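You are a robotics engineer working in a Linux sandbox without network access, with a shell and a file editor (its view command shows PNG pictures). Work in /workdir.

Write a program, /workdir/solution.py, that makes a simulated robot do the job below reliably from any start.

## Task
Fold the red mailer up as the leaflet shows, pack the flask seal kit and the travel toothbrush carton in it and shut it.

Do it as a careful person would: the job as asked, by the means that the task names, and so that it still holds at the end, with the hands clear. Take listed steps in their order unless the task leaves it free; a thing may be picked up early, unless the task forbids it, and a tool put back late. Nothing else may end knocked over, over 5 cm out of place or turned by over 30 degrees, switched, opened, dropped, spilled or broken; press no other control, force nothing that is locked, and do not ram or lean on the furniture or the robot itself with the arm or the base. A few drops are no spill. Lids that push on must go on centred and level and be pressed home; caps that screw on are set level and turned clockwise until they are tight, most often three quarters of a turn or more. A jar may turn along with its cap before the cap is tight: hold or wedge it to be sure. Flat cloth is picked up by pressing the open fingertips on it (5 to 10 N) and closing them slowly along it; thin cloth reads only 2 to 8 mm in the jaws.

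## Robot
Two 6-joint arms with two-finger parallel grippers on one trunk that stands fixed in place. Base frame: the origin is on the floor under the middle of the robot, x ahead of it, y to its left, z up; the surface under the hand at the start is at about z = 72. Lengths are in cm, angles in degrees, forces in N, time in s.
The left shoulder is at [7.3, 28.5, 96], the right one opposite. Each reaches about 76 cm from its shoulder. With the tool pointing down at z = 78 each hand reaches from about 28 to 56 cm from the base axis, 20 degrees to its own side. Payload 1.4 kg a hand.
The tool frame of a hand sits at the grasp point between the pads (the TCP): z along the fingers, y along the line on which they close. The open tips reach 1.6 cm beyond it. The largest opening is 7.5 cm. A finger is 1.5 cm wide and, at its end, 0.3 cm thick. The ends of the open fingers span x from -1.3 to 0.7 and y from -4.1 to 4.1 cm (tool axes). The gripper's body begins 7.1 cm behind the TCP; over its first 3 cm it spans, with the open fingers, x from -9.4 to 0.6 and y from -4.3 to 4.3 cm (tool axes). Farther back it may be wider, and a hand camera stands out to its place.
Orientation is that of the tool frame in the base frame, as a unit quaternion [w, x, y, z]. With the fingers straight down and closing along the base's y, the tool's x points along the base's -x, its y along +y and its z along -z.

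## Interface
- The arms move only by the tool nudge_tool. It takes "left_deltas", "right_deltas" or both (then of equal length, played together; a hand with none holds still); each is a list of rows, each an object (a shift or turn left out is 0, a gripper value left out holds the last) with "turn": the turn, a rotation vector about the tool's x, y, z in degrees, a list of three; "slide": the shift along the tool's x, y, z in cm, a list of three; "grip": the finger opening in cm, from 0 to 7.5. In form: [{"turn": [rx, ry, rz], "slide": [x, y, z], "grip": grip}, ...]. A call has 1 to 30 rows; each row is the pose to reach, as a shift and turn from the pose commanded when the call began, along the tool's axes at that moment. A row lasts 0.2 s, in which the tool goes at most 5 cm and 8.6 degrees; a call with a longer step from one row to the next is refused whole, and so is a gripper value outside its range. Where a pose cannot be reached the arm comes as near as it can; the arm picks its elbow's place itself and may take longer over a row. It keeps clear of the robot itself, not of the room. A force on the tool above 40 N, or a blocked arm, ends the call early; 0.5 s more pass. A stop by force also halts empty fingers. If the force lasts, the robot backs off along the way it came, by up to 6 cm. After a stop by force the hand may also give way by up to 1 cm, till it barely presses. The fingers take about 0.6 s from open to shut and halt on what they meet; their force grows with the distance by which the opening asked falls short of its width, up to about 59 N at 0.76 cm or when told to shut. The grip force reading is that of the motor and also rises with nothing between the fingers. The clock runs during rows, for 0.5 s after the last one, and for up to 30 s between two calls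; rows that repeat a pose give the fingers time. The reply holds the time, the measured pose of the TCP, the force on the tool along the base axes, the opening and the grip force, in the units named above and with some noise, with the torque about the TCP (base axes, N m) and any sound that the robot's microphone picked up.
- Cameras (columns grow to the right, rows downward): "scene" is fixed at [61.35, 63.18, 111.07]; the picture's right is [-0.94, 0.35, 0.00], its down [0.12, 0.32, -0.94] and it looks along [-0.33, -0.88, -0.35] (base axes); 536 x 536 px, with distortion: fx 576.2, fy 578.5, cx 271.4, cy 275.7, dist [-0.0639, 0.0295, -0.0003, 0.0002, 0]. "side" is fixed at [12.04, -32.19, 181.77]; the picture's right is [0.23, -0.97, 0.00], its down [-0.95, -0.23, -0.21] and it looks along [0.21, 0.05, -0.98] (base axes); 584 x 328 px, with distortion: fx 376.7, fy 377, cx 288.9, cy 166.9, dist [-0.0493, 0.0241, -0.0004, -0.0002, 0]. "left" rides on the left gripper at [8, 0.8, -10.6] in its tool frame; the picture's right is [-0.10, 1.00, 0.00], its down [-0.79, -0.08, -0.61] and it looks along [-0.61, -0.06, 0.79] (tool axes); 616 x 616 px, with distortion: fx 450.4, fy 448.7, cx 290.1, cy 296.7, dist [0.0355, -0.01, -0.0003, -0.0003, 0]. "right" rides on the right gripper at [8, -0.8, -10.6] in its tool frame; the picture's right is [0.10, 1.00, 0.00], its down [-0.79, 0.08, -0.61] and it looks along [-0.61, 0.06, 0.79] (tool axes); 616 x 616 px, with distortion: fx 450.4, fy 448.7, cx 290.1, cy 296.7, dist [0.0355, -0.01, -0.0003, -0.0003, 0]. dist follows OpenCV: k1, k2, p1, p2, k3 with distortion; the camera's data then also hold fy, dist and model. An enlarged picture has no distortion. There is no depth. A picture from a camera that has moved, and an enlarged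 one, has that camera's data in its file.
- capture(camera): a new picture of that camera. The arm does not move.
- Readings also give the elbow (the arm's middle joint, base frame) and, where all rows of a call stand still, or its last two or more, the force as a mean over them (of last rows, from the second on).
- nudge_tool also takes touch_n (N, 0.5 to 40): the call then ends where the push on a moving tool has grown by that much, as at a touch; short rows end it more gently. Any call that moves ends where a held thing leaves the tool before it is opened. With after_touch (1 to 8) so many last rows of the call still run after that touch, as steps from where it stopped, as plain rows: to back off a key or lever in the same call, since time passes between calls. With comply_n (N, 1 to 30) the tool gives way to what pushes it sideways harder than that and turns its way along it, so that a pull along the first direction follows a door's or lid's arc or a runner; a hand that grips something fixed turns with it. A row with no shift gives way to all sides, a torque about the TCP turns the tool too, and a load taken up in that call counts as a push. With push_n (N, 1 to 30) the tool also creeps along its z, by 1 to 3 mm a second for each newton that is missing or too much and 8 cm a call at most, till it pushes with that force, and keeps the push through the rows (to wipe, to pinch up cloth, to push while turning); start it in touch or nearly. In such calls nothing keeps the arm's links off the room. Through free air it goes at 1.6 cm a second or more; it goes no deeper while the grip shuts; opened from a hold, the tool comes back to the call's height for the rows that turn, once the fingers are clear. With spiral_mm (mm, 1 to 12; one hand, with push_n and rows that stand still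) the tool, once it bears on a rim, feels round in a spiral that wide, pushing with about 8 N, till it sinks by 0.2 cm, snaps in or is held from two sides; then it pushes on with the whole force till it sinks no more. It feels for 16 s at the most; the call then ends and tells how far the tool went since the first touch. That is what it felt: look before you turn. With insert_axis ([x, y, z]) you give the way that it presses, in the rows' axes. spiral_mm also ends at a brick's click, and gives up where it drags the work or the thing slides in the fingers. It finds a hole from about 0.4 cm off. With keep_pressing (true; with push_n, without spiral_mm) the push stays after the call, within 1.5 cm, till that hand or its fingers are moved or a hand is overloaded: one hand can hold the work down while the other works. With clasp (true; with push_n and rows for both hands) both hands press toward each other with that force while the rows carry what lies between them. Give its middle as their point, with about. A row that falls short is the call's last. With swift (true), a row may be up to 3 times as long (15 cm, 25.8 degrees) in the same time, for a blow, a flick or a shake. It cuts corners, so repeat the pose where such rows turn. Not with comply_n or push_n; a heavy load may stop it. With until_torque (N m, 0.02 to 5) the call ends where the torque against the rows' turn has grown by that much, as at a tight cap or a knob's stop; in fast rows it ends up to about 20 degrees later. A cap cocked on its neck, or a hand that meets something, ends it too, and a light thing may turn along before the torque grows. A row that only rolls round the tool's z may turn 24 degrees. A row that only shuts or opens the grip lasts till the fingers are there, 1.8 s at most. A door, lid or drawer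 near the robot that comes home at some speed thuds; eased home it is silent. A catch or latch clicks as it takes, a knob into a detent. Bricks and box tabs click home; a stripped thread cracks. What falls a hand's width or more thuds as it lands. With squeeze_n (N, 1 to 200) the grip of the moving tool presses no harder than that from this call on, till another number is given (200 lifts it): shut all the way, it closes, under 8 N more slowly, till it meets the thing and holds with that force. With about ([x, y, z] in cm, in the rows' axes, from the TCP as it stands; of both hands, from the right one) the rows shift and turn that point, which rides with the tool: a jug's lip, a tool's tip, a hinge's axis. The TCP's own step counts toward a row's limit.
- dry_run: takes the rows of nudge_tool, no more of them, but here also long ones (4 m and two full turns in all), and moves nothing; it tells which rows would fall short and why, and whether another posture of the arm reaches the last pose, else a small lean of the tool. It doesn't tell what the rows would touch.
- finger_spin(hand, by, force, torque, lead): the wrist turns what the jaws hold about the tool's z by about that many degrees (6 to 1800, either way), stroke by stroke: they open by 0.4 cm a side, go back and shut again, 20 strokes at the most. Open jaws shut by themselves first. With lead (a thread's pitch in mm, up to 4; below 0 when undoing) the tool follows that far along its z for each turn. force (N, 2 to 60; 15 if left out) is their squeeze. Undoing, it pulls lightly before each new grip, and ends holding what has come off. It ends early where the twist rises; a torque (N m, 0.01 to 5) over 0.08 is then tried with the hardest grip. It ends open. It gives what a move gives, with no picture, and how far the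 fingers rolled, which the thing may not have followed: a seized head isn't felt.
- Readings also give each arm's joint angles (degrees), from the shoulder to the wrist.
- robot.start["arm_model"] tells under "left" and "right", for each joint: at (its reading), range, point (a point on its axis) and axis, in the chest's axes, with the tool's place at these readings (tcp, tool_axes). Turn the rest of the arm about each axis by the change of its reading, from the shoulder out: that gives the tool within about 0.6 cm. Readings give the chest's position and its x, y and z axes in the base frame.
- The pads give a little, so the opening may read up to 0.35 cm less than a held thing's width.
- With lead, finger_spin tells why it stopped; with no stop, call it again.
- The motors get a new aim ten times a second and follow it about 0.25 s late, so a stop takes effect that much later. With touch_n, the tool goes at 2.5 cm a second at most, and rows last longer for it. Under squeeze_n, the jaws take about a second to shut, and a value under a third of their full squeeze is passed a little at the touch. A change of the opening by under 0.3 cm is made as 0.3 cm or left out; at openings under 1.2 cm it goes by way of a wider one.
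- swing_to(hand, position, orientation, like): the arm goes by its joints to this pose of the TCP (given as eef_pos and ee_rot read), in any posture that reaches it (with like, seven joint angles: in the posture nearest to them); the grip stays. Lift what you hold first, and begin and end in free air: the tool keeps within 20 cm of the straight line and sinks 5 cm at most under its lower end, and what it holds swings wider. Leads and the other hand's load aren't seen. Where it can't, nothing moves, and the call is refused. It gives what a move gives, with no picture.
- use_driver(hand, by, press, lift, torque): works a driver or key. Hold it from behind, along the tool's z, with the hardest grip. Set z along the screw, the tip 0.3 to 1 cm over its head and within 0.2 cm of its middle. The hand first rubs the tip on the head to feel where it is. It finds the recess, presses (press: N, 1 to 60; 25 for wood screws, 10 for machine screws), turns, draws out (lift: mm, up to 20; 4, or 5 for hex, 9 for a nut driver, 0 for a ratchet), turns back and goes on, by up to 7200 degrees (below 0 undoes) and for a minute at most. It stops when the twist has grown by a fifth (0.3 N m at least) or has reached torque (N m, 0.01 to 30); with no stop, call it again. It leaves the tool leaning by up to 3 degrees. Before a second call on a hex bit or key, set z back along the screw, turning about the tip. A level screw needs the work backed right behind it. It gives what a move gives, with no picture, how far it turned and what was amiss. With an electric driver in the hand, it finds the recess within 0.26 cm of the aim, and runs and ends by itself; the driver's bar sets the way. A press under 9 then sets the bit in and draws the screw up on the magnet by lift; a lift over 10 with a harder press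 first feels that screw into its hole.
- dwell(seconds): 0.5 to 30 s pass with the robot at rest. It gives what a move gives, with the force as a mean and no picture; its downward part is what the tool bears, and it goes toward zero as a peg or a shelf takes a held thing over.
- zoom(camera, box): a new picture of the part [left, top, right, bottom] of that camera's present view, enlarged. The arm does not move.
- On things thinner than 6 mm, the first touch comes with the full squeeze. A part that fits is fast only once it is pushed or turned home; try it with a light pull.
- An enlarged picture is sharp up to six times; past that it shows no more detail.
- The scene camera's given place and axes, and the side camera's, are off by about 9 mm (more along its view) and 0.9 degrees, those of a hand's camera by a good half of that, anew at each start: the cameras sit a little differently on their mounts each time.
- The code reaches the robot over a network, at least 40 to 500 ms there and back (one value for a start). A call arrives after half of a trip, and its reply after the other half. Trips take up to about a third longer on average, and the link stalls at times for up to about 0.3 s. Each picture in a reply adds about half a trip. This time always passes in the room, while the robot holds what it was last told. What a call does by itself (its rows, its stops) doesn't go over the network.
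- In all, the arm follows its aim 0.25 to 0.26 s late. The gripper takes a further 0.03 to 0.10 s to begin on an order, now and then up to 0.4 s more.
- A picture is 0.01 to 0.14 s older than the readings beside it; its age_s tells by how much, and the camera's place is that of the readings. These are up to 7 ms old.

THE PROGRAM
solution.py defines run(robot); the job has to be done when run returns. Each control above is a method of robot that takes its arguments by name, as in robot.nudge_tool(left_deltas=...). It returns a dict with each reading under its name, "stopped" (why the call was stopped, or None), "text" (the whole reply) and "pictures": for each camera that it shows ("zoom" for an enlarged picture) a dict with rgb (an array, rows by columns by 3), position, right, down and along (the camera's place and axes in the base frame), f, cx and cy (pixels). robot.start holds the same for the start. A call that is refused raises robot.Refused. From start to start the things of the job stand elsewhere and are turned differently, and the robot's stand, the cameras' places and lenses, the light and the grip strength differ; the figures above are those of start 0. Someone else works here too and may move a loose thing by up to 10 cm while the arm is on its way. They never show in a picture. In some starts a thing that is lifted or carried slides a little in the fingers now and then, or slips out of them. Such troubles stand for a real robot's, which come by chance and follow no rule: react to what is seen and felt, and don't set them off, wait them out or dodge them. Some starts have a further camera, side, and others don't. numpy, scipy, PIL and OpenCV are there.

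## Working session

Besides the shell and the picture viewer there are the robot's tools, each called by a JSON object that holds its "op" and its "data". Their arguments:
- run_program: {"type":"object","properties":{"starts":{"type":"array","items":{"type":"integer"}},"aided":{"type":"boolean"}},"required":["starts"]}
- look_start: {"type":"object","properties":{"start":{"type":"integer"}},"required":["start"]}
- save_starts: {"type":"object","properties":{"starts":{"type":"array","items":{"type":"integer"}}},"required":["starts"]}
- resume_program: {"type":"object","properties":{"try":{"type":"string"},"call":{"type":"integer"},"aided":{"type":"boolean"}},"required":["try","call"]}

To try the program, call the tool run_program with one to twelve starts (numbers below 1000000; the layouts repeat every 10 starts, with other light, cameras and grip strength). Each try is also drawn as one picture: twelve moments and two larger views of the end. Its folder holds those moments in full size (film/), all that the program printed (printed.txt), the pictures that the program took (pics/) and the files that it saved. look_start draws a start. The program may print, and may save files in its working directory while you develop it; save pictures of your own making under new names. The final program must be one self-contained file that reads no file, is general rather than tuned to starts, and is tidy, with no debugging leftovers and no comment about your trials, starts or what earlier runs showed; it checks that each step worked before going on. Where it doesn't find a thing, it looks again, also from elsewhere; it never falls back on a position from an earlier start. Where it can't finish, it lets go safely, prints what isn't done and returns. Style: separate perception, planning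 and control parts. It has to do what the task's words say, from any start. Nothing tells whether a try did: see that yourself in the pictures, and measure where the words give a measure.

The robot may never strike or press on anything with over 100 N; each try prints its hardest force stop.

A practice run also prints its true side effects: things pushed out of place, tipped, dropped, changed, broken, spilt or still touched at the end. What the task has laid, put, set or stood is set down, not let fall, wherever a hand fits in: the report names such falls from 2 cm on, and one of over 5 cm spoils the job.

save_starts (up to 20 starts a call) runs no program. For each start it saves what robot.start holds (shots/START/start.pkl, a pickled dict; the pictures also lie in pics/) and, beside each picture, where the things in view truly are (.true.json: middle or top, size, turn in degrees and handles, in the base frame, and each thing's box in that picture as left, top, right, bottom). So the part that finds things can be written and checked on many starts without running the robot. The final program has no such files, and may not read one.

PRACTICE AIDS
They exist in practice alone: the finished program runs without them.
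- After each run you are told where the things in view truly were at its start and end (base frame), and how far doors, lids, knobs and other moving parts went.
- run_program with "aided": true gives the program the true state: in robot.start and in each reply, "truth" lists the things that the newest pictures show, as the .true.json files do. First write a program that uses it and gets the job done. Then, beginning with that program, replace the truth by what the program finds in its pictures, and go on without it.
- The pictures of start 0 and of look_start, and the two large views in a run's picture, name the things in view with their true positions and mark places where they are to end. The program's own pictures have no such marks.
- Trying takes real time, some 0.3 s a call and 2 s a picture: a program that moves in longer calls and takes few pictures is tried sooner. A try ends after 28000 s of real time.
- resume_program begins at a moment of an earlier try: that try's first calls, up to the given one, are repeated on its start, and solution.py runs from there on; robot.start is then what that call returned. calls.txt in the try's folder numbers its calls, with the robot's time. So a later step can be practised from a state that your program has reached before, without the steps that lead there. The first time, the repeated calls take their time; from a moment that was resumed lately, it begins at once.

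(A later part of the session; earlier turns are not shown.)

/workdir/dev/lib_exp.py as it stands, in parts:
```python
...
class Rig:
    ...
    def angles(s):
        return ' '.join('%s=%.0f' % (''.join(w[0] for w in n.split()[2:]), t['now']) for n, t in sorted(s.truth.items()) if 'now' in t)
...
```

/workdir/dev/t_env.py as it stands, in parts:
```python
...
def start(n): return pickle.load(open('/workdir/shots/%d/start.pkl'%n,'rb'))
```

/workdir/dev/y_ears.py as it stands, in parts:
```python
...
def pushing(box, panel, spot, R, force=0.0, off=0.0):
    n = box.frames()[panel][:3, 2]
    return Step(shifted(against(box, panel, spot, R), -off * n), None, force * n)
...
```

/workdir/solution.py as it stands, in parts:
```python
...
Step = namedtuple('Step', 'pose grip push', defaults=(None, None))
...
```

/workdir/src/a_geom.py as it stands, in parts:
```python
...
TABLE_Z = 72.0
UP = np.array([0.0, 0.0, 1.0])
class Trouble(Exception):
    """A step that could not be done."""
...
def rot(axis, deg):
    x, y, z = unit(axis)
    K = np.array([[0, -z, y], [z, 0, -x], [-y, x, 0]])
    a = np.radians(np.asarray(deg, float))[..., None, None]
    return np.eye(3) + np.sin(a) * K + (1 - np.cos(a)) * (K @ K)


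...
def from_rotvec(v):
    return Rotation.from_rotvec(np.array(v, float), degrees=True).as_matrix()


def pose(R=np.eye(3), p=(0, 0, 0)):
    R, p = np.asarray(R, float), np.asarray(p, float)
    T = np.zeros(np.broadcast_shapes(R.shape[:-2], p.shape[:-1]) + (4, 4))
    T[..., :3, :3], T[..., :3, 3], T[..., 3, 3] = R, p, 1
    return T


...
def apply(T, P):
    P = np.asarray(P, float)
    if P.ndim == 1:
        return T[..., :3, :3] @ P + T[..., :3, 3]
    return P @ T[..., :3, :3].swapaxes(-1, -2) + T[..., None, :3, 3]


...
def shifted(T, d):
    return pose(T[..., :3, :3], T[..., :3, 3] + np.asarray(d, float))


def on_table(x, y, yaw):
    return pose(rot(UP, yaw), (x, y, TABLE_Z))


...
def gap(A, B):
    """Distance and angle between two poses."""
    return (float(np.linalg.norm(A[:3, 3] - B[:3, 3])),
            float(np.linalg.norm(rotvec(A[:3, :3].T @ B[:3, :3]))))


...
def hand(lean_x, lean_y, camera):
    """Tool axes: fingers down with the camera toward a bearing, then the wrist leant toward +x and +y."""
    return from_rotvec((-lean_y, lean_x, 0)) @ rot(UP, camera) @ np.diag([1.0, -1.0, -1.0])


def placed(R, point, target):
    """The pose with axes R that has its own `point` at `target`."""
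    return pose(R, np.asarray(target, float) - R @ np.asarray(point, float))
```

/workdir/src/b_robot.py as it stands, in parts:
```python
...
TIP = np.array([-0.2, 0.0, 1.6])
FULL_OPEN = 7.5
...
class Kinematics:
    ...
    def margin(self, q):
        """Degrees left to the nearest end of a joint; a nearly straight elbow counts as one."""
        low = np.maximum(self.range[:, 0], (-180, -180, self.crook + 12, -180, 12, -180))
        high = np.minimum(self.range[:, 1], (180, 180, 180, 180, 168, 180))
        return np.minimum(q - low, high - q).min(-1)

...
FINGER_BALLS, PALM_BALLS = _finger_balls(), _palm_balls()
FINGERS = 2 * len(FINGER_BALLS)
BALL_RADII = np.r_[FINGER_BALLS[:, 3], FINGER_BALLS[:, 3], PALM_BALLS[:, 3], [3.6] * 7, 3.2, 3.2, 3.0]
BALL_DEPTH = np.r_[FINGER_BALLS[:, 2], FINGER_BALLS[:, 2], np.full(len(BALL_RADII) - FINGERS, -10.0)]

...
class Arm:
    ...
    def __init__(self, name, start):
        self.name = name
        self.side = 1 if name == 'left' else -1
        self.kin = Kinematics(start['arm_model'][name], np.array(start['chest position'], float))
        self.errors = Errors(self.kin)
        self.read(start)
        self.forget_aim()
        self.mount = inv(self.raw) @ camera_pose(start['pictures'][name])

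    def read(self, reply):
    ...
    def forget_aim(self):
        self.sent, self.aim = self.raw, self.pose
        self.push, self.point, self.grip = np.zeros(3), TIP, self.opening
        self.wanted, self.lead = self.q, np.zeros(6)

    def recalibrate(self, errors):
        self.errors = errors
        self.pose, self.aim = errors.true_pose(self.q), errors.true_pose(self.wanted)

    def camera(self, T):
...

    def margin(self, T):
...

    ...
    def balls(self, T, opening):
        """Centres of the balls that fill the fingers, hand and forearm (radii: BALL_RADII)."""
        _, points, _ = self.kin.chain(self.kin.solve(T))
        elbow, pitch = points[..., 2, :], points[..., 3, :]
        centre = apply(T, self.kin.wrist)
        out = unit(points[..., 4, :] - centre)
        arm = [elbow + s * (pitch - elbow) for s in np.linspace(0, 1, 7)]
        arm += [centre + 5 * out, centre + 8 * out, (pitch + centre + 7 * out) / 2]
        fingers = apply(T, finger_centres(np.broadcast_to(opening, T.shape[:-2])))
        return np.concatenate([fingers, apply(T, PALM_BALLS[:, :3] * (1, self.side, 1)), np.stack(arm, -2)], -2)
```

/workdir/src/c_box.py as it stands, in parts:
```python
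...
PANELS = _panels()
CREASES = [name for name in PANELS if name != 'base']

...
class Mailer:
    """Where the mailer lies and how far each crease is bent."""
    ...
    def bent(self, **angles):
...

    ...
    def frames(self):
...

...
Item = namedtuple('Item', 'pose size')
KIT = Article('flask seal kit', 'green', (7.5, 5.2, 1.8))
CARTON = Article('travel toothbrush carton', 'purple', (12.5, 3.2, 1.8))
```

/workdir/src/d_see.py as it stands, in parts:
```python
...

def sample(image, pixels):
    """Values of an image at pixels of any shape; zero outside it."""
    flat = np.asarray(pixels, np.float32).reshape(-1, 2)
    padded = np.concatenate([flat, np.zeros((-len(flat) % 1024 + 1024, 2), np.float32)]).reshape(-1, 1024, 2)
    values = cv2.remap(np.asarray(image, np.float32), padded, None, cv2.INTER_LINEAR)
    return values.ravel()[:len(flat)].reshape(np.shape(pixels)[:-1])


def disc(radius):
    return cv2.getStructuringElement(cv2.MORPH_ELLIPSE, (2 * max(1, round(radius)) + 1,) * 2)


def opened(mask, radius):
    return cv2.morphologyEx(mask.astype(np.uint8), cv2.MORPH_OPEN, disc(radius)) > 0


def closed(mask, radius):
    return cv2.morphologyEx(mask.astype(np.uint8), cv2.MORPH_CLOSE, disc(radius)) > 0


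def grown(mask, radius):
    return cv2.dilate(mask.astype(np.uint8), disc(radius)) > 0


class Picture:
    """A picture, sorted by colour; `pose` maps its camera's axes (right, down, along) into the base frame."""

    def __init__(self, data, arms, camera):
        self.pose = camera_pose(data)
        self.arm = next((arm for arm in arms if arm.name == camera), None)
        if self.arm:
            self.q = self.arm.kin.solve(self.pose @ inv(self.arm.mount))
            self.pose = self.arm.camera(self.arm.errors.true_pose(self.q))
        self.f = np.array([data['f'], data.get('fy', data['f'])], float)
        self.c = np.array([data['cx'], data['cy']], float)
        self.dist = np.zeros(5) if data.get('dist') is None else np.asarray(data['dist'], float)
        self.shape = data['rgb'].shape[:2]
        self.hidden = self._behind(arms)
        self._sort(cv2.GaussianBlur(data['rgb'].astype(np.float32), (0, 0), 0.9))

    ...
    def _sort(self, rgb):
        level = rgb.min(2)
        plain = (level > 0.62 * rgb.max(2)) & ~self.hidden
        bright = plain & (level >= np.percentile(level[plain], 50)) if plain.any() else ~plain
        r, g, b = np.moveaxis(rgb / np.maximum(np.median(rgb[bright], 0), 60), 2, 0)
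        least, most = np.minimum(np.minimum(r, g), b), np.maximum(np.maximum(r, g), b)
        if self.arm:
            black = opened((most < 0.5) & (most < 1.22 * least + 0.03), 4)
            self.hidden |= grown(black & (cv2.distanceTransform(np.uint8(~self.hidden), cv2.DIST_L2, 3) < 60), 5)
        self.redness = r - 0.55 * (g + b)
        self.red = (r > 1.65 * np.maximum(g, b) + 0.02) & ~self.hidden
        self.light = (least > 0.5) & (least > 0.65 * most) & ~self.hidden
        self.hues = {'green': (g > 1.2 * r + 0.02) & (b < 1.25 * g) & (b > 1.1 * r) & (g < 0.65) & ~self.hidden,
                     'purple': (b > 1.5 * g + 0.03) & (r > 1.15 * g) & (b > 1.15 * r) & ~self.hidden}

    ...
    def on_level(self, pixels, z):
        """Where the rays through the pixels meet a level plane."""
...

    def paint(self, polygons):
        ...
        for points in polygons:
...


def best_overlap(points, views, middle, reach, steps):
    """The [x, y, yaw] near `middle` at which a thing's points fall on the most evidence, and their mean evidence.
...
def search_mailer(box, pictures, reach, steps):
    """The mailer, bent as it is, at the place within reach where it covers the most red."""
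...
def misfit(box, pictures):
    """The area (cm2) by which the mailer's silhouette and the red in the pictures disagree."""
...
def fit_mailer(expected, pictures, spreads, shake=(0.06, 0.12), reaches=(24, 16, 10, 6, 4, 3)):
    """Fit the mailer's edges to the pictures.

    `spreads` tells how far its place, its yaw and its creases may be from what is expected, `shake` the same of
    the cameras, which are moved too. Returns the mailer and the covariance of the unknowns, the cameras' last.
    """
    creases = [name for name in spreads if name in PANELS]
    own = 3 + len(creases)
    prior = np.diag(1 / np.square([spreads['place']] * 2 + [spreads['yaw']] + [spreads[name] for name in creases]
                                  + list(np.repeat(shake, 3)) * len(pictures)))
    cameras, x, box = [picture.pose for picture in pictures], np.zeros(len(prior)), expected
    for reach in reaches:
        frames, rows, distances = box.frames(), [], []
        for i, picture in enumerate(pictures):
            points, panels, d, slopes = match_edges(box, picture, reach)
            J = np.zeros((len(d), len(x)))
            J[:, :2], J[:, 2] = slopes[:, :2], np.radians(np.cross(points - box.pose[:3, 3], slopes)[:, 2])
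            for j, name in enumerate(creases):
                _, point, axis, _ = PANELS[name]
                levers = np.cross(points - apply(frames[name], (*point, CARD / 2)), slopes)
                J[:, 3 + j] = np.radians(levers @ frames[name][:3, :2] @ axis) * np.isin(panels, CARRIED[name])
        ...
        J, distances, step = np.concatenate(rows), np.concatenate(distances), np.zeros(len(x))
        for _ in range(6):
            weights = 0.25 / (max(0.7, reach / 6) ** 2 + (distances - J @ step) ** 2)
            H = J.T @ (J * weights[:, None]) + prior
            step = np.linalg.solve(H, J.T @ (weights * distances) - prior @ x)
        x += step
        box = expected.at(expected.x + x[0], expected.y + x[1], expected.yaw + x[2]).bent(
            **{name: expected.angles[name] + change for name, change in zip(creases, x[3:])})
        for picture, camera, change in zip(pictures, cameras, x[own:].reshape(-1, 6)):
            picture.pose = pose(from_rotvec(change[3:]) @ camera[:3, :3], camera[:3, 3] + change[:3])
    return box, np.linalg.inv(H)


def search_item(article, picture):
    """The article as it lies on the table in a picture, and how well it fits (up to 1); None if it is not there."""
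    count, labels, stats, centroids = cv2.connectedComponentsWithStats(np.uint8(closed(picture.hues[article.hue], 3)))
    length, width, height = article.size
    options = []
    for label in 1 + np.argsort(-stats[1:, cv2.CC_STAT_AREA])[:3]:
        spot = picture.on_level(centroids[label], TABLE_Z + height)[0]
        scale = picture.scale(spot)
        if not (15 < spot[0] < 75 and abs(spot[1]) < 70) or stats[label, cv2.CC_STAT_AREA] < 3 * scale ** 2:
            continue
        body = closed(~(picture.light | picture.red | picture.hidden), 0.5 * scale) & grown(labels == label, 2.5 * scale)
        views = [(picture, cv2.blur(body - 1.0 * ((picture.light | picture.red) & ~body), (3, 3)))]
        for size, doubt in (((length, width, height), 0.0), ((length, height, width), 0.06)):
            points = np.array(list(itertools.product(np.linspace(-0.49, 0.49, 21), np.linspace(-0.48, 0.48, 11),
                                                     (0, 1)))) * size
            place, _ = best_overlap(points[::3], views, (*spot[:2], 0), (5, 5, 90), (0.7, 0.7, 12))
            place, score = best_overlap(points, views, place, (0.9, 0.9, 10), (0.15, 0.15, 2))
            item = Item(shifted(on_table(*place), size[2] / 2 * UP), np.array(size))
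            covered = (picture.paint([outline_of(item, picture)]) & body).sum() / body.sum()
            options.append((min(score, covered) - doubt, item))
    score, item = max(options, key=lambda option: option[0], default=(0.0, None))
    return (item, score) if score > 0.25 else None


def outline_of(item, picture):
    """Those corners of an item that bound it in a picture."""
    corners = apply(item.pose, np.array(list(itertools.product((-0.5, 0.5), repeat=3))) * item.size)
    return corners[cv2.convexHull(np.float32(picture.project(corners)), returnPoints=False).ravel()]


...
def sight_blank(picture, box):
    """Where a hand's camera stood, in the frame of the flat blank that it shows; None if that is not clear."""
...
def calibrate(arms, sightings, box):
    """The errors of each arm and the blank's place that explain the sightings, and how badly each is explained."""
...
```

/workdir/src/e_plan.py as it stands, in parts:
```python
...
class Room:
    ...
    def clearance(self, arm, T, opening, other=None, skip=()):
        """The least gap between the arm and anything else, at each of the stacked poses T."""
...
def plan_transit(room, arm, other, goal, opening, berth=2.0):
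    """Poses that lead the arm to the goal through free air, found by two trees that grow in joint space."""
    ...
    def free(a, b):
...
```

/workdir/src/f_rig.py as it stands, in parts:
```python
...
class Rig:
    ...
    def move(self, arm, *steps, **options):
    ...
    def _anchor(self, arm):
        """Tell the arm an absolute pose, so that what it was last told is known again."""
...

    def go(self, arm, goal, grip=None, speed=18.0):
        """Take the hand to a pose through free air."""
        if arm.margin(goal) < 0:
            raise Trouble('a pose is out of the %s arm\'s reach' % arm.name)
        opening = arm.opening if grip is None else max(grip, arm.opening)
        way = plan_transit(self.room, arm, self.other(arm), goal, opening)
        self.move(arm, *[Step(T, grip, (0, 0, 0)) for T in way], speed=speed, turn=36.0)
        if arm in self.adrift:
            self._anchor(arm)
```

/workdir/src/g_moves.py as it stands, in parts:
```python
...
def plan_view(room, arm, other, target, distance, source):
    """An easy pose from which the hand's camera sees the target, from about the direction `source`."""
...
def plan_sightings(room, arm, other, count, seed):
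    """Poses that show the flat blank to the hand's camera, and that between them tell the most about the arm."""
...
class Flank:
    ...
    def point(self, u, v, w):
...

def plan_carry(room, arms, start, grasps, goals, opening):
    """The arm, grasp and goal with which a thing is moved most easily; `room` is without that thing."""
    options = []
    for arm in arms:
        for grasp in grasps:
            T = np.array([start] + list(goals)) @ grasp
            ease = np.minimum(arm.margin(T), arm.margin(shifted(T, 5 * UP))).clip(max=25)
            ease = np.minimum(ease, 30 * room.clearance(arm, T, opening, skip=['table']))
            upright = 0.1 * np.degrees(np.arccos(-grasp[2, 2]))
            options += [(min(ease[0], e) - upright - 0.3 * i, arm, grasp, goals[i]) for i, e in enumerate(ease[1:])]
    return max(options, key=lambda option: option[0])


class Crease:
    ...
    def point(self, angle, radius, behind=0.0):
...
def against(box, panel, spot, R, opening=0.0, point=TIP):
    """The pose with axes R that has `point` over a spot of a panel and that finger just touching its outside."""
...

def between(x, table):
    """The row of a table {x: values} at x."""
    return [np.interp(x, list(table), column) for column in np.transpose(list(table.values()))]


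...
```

```bash
cd /workdir; python3 - <<'E'
s=open('src/d_see.py').read()
s=s.replace('''def opened(mask, radius):
    return cv2.morphologyEx(mask.astype(np.uint8), cv2.MORPH_OPEN, disc(radius)) > 0


def closed(mask, radius):
    return cv2.morphologyEx(mask.astype(np.uint8), cv2.MORPH_CLOSE, disc(radius)) > 0


def grown(mask, radius):
    return cv2.dilate(mask.astype(np.uint8), disc(radius)) > 0
''','''def grown(mask, radius):
    return cv2.distanceTransform(np.uint8(~mask), cv2.DIST_L2, 5) <= max(radius, 1)


def closed(mask, radius):
    return ~grown(~grown(mask, radius), radius)


def opened(mask, radius):
    return ~closed(~mask, radius)
''')
a=s.index('def disc('); b=s.index('def grown(')
s=s[:a]+s[b:]
s=s.replace("black & (cv2.distanceTransform(np.uint8(~self.hidden), cv2.DIST_L2, 3) < 60), 5)","black & grown(self.hidden, 60), 5)")
s=s.replace('''        self.f = np.array([data['f'], data.get''','''        self.given = self.pose
        self.f = np.array([data['f'], data.get''')
s=s.replace('''    cameras, x, box = [picture.pose for picture in pictures], np.zeros(len(prior)), expected
    for reach in reaches:
''','''    x, box = np.zeros(len(prior)), expected
    for picture in pictures:
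        picture.pose = picture.given
    for reach in reaches:
''')
s=s.replace('''        for picture, camera, change in zip(pictures, cameras, x[own:].reshape(-1, 6)):
            picture.pose = pose(from_rotvec(change[3:]) @ camera[:3, :3], camera[:3, 3] + change[:3])
''','''        for picture, change in zip(pictures, x[own:].reshape(-1, 6)):
            picture.pose = pose(from_rotvec(change[3:]) @ picture.given[:3, :3], picture.given[:3, 3] + change[:3])
''')
a=s.index('def search_item'); b=s.index('def outline_of')
s=s[:a]+'''def search_item(article, picture, level=TABLE_Z):
    """The places in a picture where the article may be lying at that level, each with its fit (up to 1)."""
    length, width, height = article.size
    left, found = opened(picture.hues[article.hue], 1), []
    while left.any() and len(found) < 3:
        _, labels, stats, centroids = cv2.connectedComponentsWithStats(np.uint8(left))
        label = 1 + stats[1:, cv2.CC_STAT_AREA].argmax()
        scale = picture.scale(picture.on_level(centroids[label], level + height)[0])
        patch = left & grown(labels == label, 0.5 * length * scale)
        left = left & ~patch
        spot = picture.on_level(np.argwhere(patch).mean(0)[::-1], level + height)[0]
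        if patch.sum() < 2 * scale ** 2 or not (15 < spot[0] < 75 and abs(spot[1]) < 70):
            found.append((0.0, None))
            continue
        ground = picture.light | picture.red
        body = closed(~ground & ~picture.hidden, 0.5 * scale) & grown(patch, 2.2 * scale)
        views = [(picture, cv2.blur(body - 1.0 * (ground & ~body), (3, 3)))]
        options = []
        for size, doubt in (((length, width, height), 0.0), ((length, height, width), 0.06)):
            points = size * np.array(list(itertools.product(np.linspace(-0.49, 0.49, 21),
                                                            np.linspace(-0.48, 0.48, 11), (0, 1))))
            points += (level - TABLE_Z) * UP
            place, _ = best_overlap(points[::3], views, (*spot[:2], 0), (4, 4, 90), (0.7, 0.7, 12))
            place, score = best_overlap(points, views, place, (0.75, 0.75, 8), (0.15, 0.15, 2))
            item = Item(pose(rot(UP, place[2]), (*place[:2], level + size[2] / 2)), np.array(size))
            covered = (picture.paint([outline_of(item, picture)]) & body).sum() / max(body.sum(), 1)
            options.append((min(score, covered) - doubt, item))
        found.append(max(options, key=lambda option: option[0]))
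    return [(score, item) for score, item in found if score > 0.25]


'''+s[b:]
s=s.replace('''def search_item''','''def track_mailer(expected, pictures, doubts):
    """The mailer in the pictures, and its misfit; `doubts` are the spreads of creases that may be far off."""
    spreads = dict({name: 2.5 if abs(a) > 12 else 1.0 for name, a in expected.angles.items()}, place=1.5, yaw=4.0)
    spreads.update(doubts)

    def fitted(start):
        box, _ = fit_mailer(start, pictures, spreads)
        return misfit(box, pictures), box

    def better(best, start):
        other = fitted(start)
        return other if other[0] < best[0] - 0.5 else best

    best = fitted(expected)
    if best[0] > GOOD_FIT:
        best = better(best, search_mailer(expected, pictures, (12, 12, 30), (1.2, 1.2, 5))[0])
    for name in [name for name in doubts if name in PANELS] * 2:
        if best[0] > GOOD_FIT:
            box = best[1]
            best = better(best, min((box.bent(**{name: a}) for a in range(0, 121, 8)), key=lambda b: misfit(b, pictures)))
    return best[1], best[0]


def search_item''',1)
s=s.replace('''def sample(image''','''GOOD_FIT = 2.0


def sample(image''',1)
open('src/d_see.py','w').write(s)

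s=open('src/b_robot.py').read()
s=s.replace("[3.6] * 7, 3.2, 3.2, 3.0]","[1.5] * 5, [3.6] * 7, 3.2, 3.2, 3.0]")
s=s.replace('''        return np.concatenate([fingers, apply(T, PALM_BALLS[:, :3] * (1, self.side, 1)), np.stack(arm, -2)], -2)''','''        palm = apply(T, np.concatenate([PALM_BALLS[:, :3] * (1, self.side, 1), self.load]))
        return np.concatenate([fingers, palm, np.stack(arm, -2)], -2)''')
s=s.replace('''"""Centres of the balls that fill the fingers, hand and forearm (radii: BALL_RADII)."""''','''"""Centres of the balls that fill the fingers, hand, load and forearm (radii: BALL_RADII)."""''')
s=s.replace('''        self.read(start)
        self.forget_aim()
''','''        self.load = NO_LOAD
        self.read(start)
        self.forget_aim()
''')
s=s.replace("FINGERS = 2 * len(FINGER_BALLS)\n","FINGERS = 2 * len(FINGER_BALLS)\nNO_LOAD = np.tile((-4.3, 0.0, -12.0), (5, 1))\n")
open('src/b_robot.py','w').write(s)

s=open('src/g_moves.py').read()
s=s.replace('''def between(x, table):''','''def pushing(box, panel, spot, R, force=0.0, off=0.0, opening=0.0, point=TIP):
    """The step in which a fingertip pushes on the outside of a panel, or stands `off` from it."""
    normal = box.frames()[panel][:3, 2]
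    return Step(shifted(against(box, panel, spot, R, opening, point), -off * normal), opening, force * normal)


def between(x, table):''')
s=s.replace('''def plan_carry(''','''def is_aside(item, box):
    """Whether an item lies clear of all the folding."""
    ends = apply(item.pose, np.outer((-0.5, 0.5), item.size * (1, 0, 0)))
    return (np.abs(ends[:, 1]).min() - item.size[1] / 2 > 38
            and np.linalg.norm(ends[:, :2] - (box.x, box.y), axis=1).min() - item.size[1] / 2 > 28)


def parking_places(room, item):
    """Free places for an item at its end of the table; `room` is without that item."""
    side = 1 if item.pose[1, 3] > room.mailer.y else -1
    places = [Item(shifted(on_table(x, side * y, yaw), item.size[2] / 2 * UP), item.size)
              for y in (42, 45, 49) for x in (42, 49, 36) for yaw in (0, 180)]
    return [place.pose for place in places
            if is_aside(place, room.mailer) and place.pose[0, 3] - item.size[0] / 2 > room.table_x
            and all(gap(place.pose, other.pose)[0] > 12 for other in room.items.values())]


def plan_carry(''')
open('src/g_moves.py','w').write(s)
E
cat > src/h_look.py <<'E'


class Lookout:
    """Takes the hands' cameras to where they can see, and keeps the room up to date."""

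    SEARCH_SPOTS = [(x, y) for y in (22, -22, 42, -44, 0) for x in (36, 53)]

    def __init__(self, rig):
        self.rig, self.room = rig, rig.room
        self.fixed = [name for name in ('side', 'scene') if name in rig.robot.start['pictures']]

    def view(self, arm, target, distance, source):
        goal = plan_view(self.room, arm, self.rig.other(arm), np.asarray(target, float), distance, source)
        self.rig.go(arm, goal, FULL_OPEN, hold=2)
        return self.rig.picture(arm.name)

    def view_spot(self, x, y, distance):
        """A picture of a spot on the table from above, by the nearer hand."""
        arm = self.rig.left if y > 0 else self.rig.right
        back = arm.kin.point[0, :2] - (x, y)
        if abs(y) < 20:
            self.rig.park(self.rig.other(arm))
        return self.view(arm, (x, y, TABLE_Z), distance, (*(back / 110), 1))

    def find_blank(self, pictures):
        for spots in ([], [(42, 12), (42, -12)], self.SEARCH_SPOTS):
            pictures = pictures + [self.view_spot(x, y, 40) for x, y in spots]
            box, score = search_mailer(Mailer(43, 0, 0), pictures, (18, 30, 175), (3, 3, 10))
            if score > 0.6:
                self.room.mailer, _ = search_mailer(box, pictures, (3, 3, 8), (1, 1, 2))
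                return
        raise Trouble('the blank is nowhere to be seen')

    def survey(self):
        """Find the things roughly, then use the flat blank to learn how far the arms' readings are off."""
        rig, room = self.rig, self.room
        pictures = [Picture(data, rig.arms, name) for name, data in rig.robot.start['pictures'].items()]
        for article in (KIT, CARTON):
            for _, item in self._candidates(article, pictures)[:1]:
                room.items[article] = item
        self.find_blank(pictures)
        for seed in range(3):
            sightings = []
            for arm in rig.arms:
                rig.park(rig.other(arm))
                for T in plan_sightings(room, arm, rig.other(arm), 11, seed):
                    rig.go(arm, T, FULL_OPEN, hold=2)
                    sightings.append(sight_blank(rig.picture(arm.name), room.mailer))
            sightings = [s for s in sightings if s]
            if sightings:
                errors, box, misses = calibrate(rig.arms, sightings, room.mailer)
                if all(sum(s.arm is arm and m < 3 for s, m in zip(sightings, misses)) >= 8 for arm in rig.arms):
                    break
            self.find_blank([rig.picture(name) for name in self.fixed + ['left', 'right']])
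        else:
            raise Trouble('the cameras do not agree about the blank')
        for arm in rig.arms:
            arm.recalibrate(errors[arm])
        room.mailer = box
        room.table_x = min(room.table_x, max(apply(box.pose, OUTLINE)[:, 0].min() + 2, 25.0))

    @staticmethod
    def _candidates(article, pictures):
        return sorted((found for p in pictures for found in search_item(article, p)), key=lambda found: -found[0])

    def item(self, article):
        """Look closely at where an article lies on the table; search for it if it is no longer there."""
        def leads():
            if article in self.room.items:
                yield self.room.items[article].pose[:2, 3]
            for _, item in self._candidates(article, [self.rig.picture(name) for name in self.fixed])[:3]:
                yield item.pose[:2, 3]
            yield from self.SEARCH_SPOTS

        for spot in leads():
            for _ in range(3):
                found = self._candidates(article, [self.view_spot(*spot, 27)])
                if not found:
                    break
                score, item = found[0]
                if score > 0.7 and np.linalg.norm(item.pose[:2, 3] - spot) < 5:
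                    self.room.items[article] = item
                    return item
                spot = item.pose[:2, 3]
        raise Trouble('the %s is nowhere to be seen on the table' % article.name)

    def _track(self, pictures, doubts):
        box, area = track_mailer(self.room.mailer, pictures, doubts)
        return box, area

    def mailer(self, **doubts):
        """Look at the mailer with both hands, which must be free."""
        for back, aside in ((0.15, 0.6), (0.55, 0.45)):
            target = apply(self.room.mailer.pose, (0, 2, 2))
            pictures = [self.view(arm, target, 37, (-back, arm.side * aside, 0.8)) for arm in self.rig.arms]
            self.room.mailer, area = self._track(pictures, doubts)
            if area < 4 * GOOD_FIT:
                return self.room.mailer
        raise Trouble('the mailer does not look as it should')

    def glance(self, **doubts):
        """Follow the mailer from where the hands are."""
        box, area = self._track([self.rig.picture(arm.name) for arm in self.rig.arms], doubts)
        if area < 4 * GOOD_FIT:
            self.room.mailer = box
        return self.room.mailer
E
python3 - <<'E'
s=open('/workdir/src/c_box.py').read()
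s=s.replace("CREASES = [name","OUTLINE = np.array([(u, v, 0) for panel in PANELS.values() for u, v in panel[3]])\nCREASES = [name")
open('/workdir/src/c_box.py','w').write(s)
s=open('/workdir/src/f_rig.py').read()
a=s.index('    def go(self')
s=s[:a]+'''    def go(self, arm, goal, grip=None, speed=18.0, hold=0):
        """Take the hand to a pose through free air."""
        if arm.margin(goal) < 0:
            raise Trouble('a pose is out of the %s arm\\'s reach' % arm.name)
        opening = arm.opening if grip is None else max(grip, arm.opening)
        if min(self.room.clearance(arm, arm.aim, opening), self.room.clearance(arm, goal, opening)) < 1:
            early, opening = None, min(opening, arm.opening)
        else:
            early = grip
        way = plan_transit(self.room, arm, self.other(arm), goal, opening)
        steps = [Step(T, early, (0, 0, 0)) for T in way]
        self.move(arm, *steps, speed=speed, turn=36.0, hold=hold)
        if arm in self.adrift:
            self._anchor(arm)
'''
open('/tmp/unused.py','w').write(s)
s=open('/workdir/src/f_rig.py').read()
a=s.index('    def go(self')
s=s[:a]+'''    def go(self, arm, goal, grip=None, speed=18.0, hold=0):
        """Take the hand to a pose through free air; the fingers shut at the outset, and open once there is room."""
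        if arm.margin(goal) < 0:
            raise Trouble('a pose is out of the %s arm\\'s reach' % arm.name)
        way = plan_transit(self.room, arm, self.other(arm), goal, arm.opening)
        grips = [grip] * len(way)
        if grip is not None and grip > arm.opening + 0.3:
            tight = np.flatnonzero(self.room.clearance(arm, np.array([arm.aim] + way), grip)[:-1] < 1)
            wait = tight[-1] + 1 if len(tight) else 0
            way, grips, hold = way + [goal], ([None] * wait + grips + [grip])[:len(way) + 1], max(hold, 2)
        self.move(arm, *[Step(T, g, (0, 0, 0)) for T, g in zip(way, grips)], speed=speed, turn=36.0, hold=hold)
        if arm in self.adrift:
            self._anchor(arm)

    def park(self, arm):
        """Take a hand out of the other's way."""
        goal = placed(hand(0, 0, 180), TIP, (32, arm.side * 34, 90))
        if gap(arm.aim, goal)[0] > 1:
            self.go(arm, goal)
'''
open('/workdir/src/f_rig.py','w').write(s)
E
```

```text
(no output)
```

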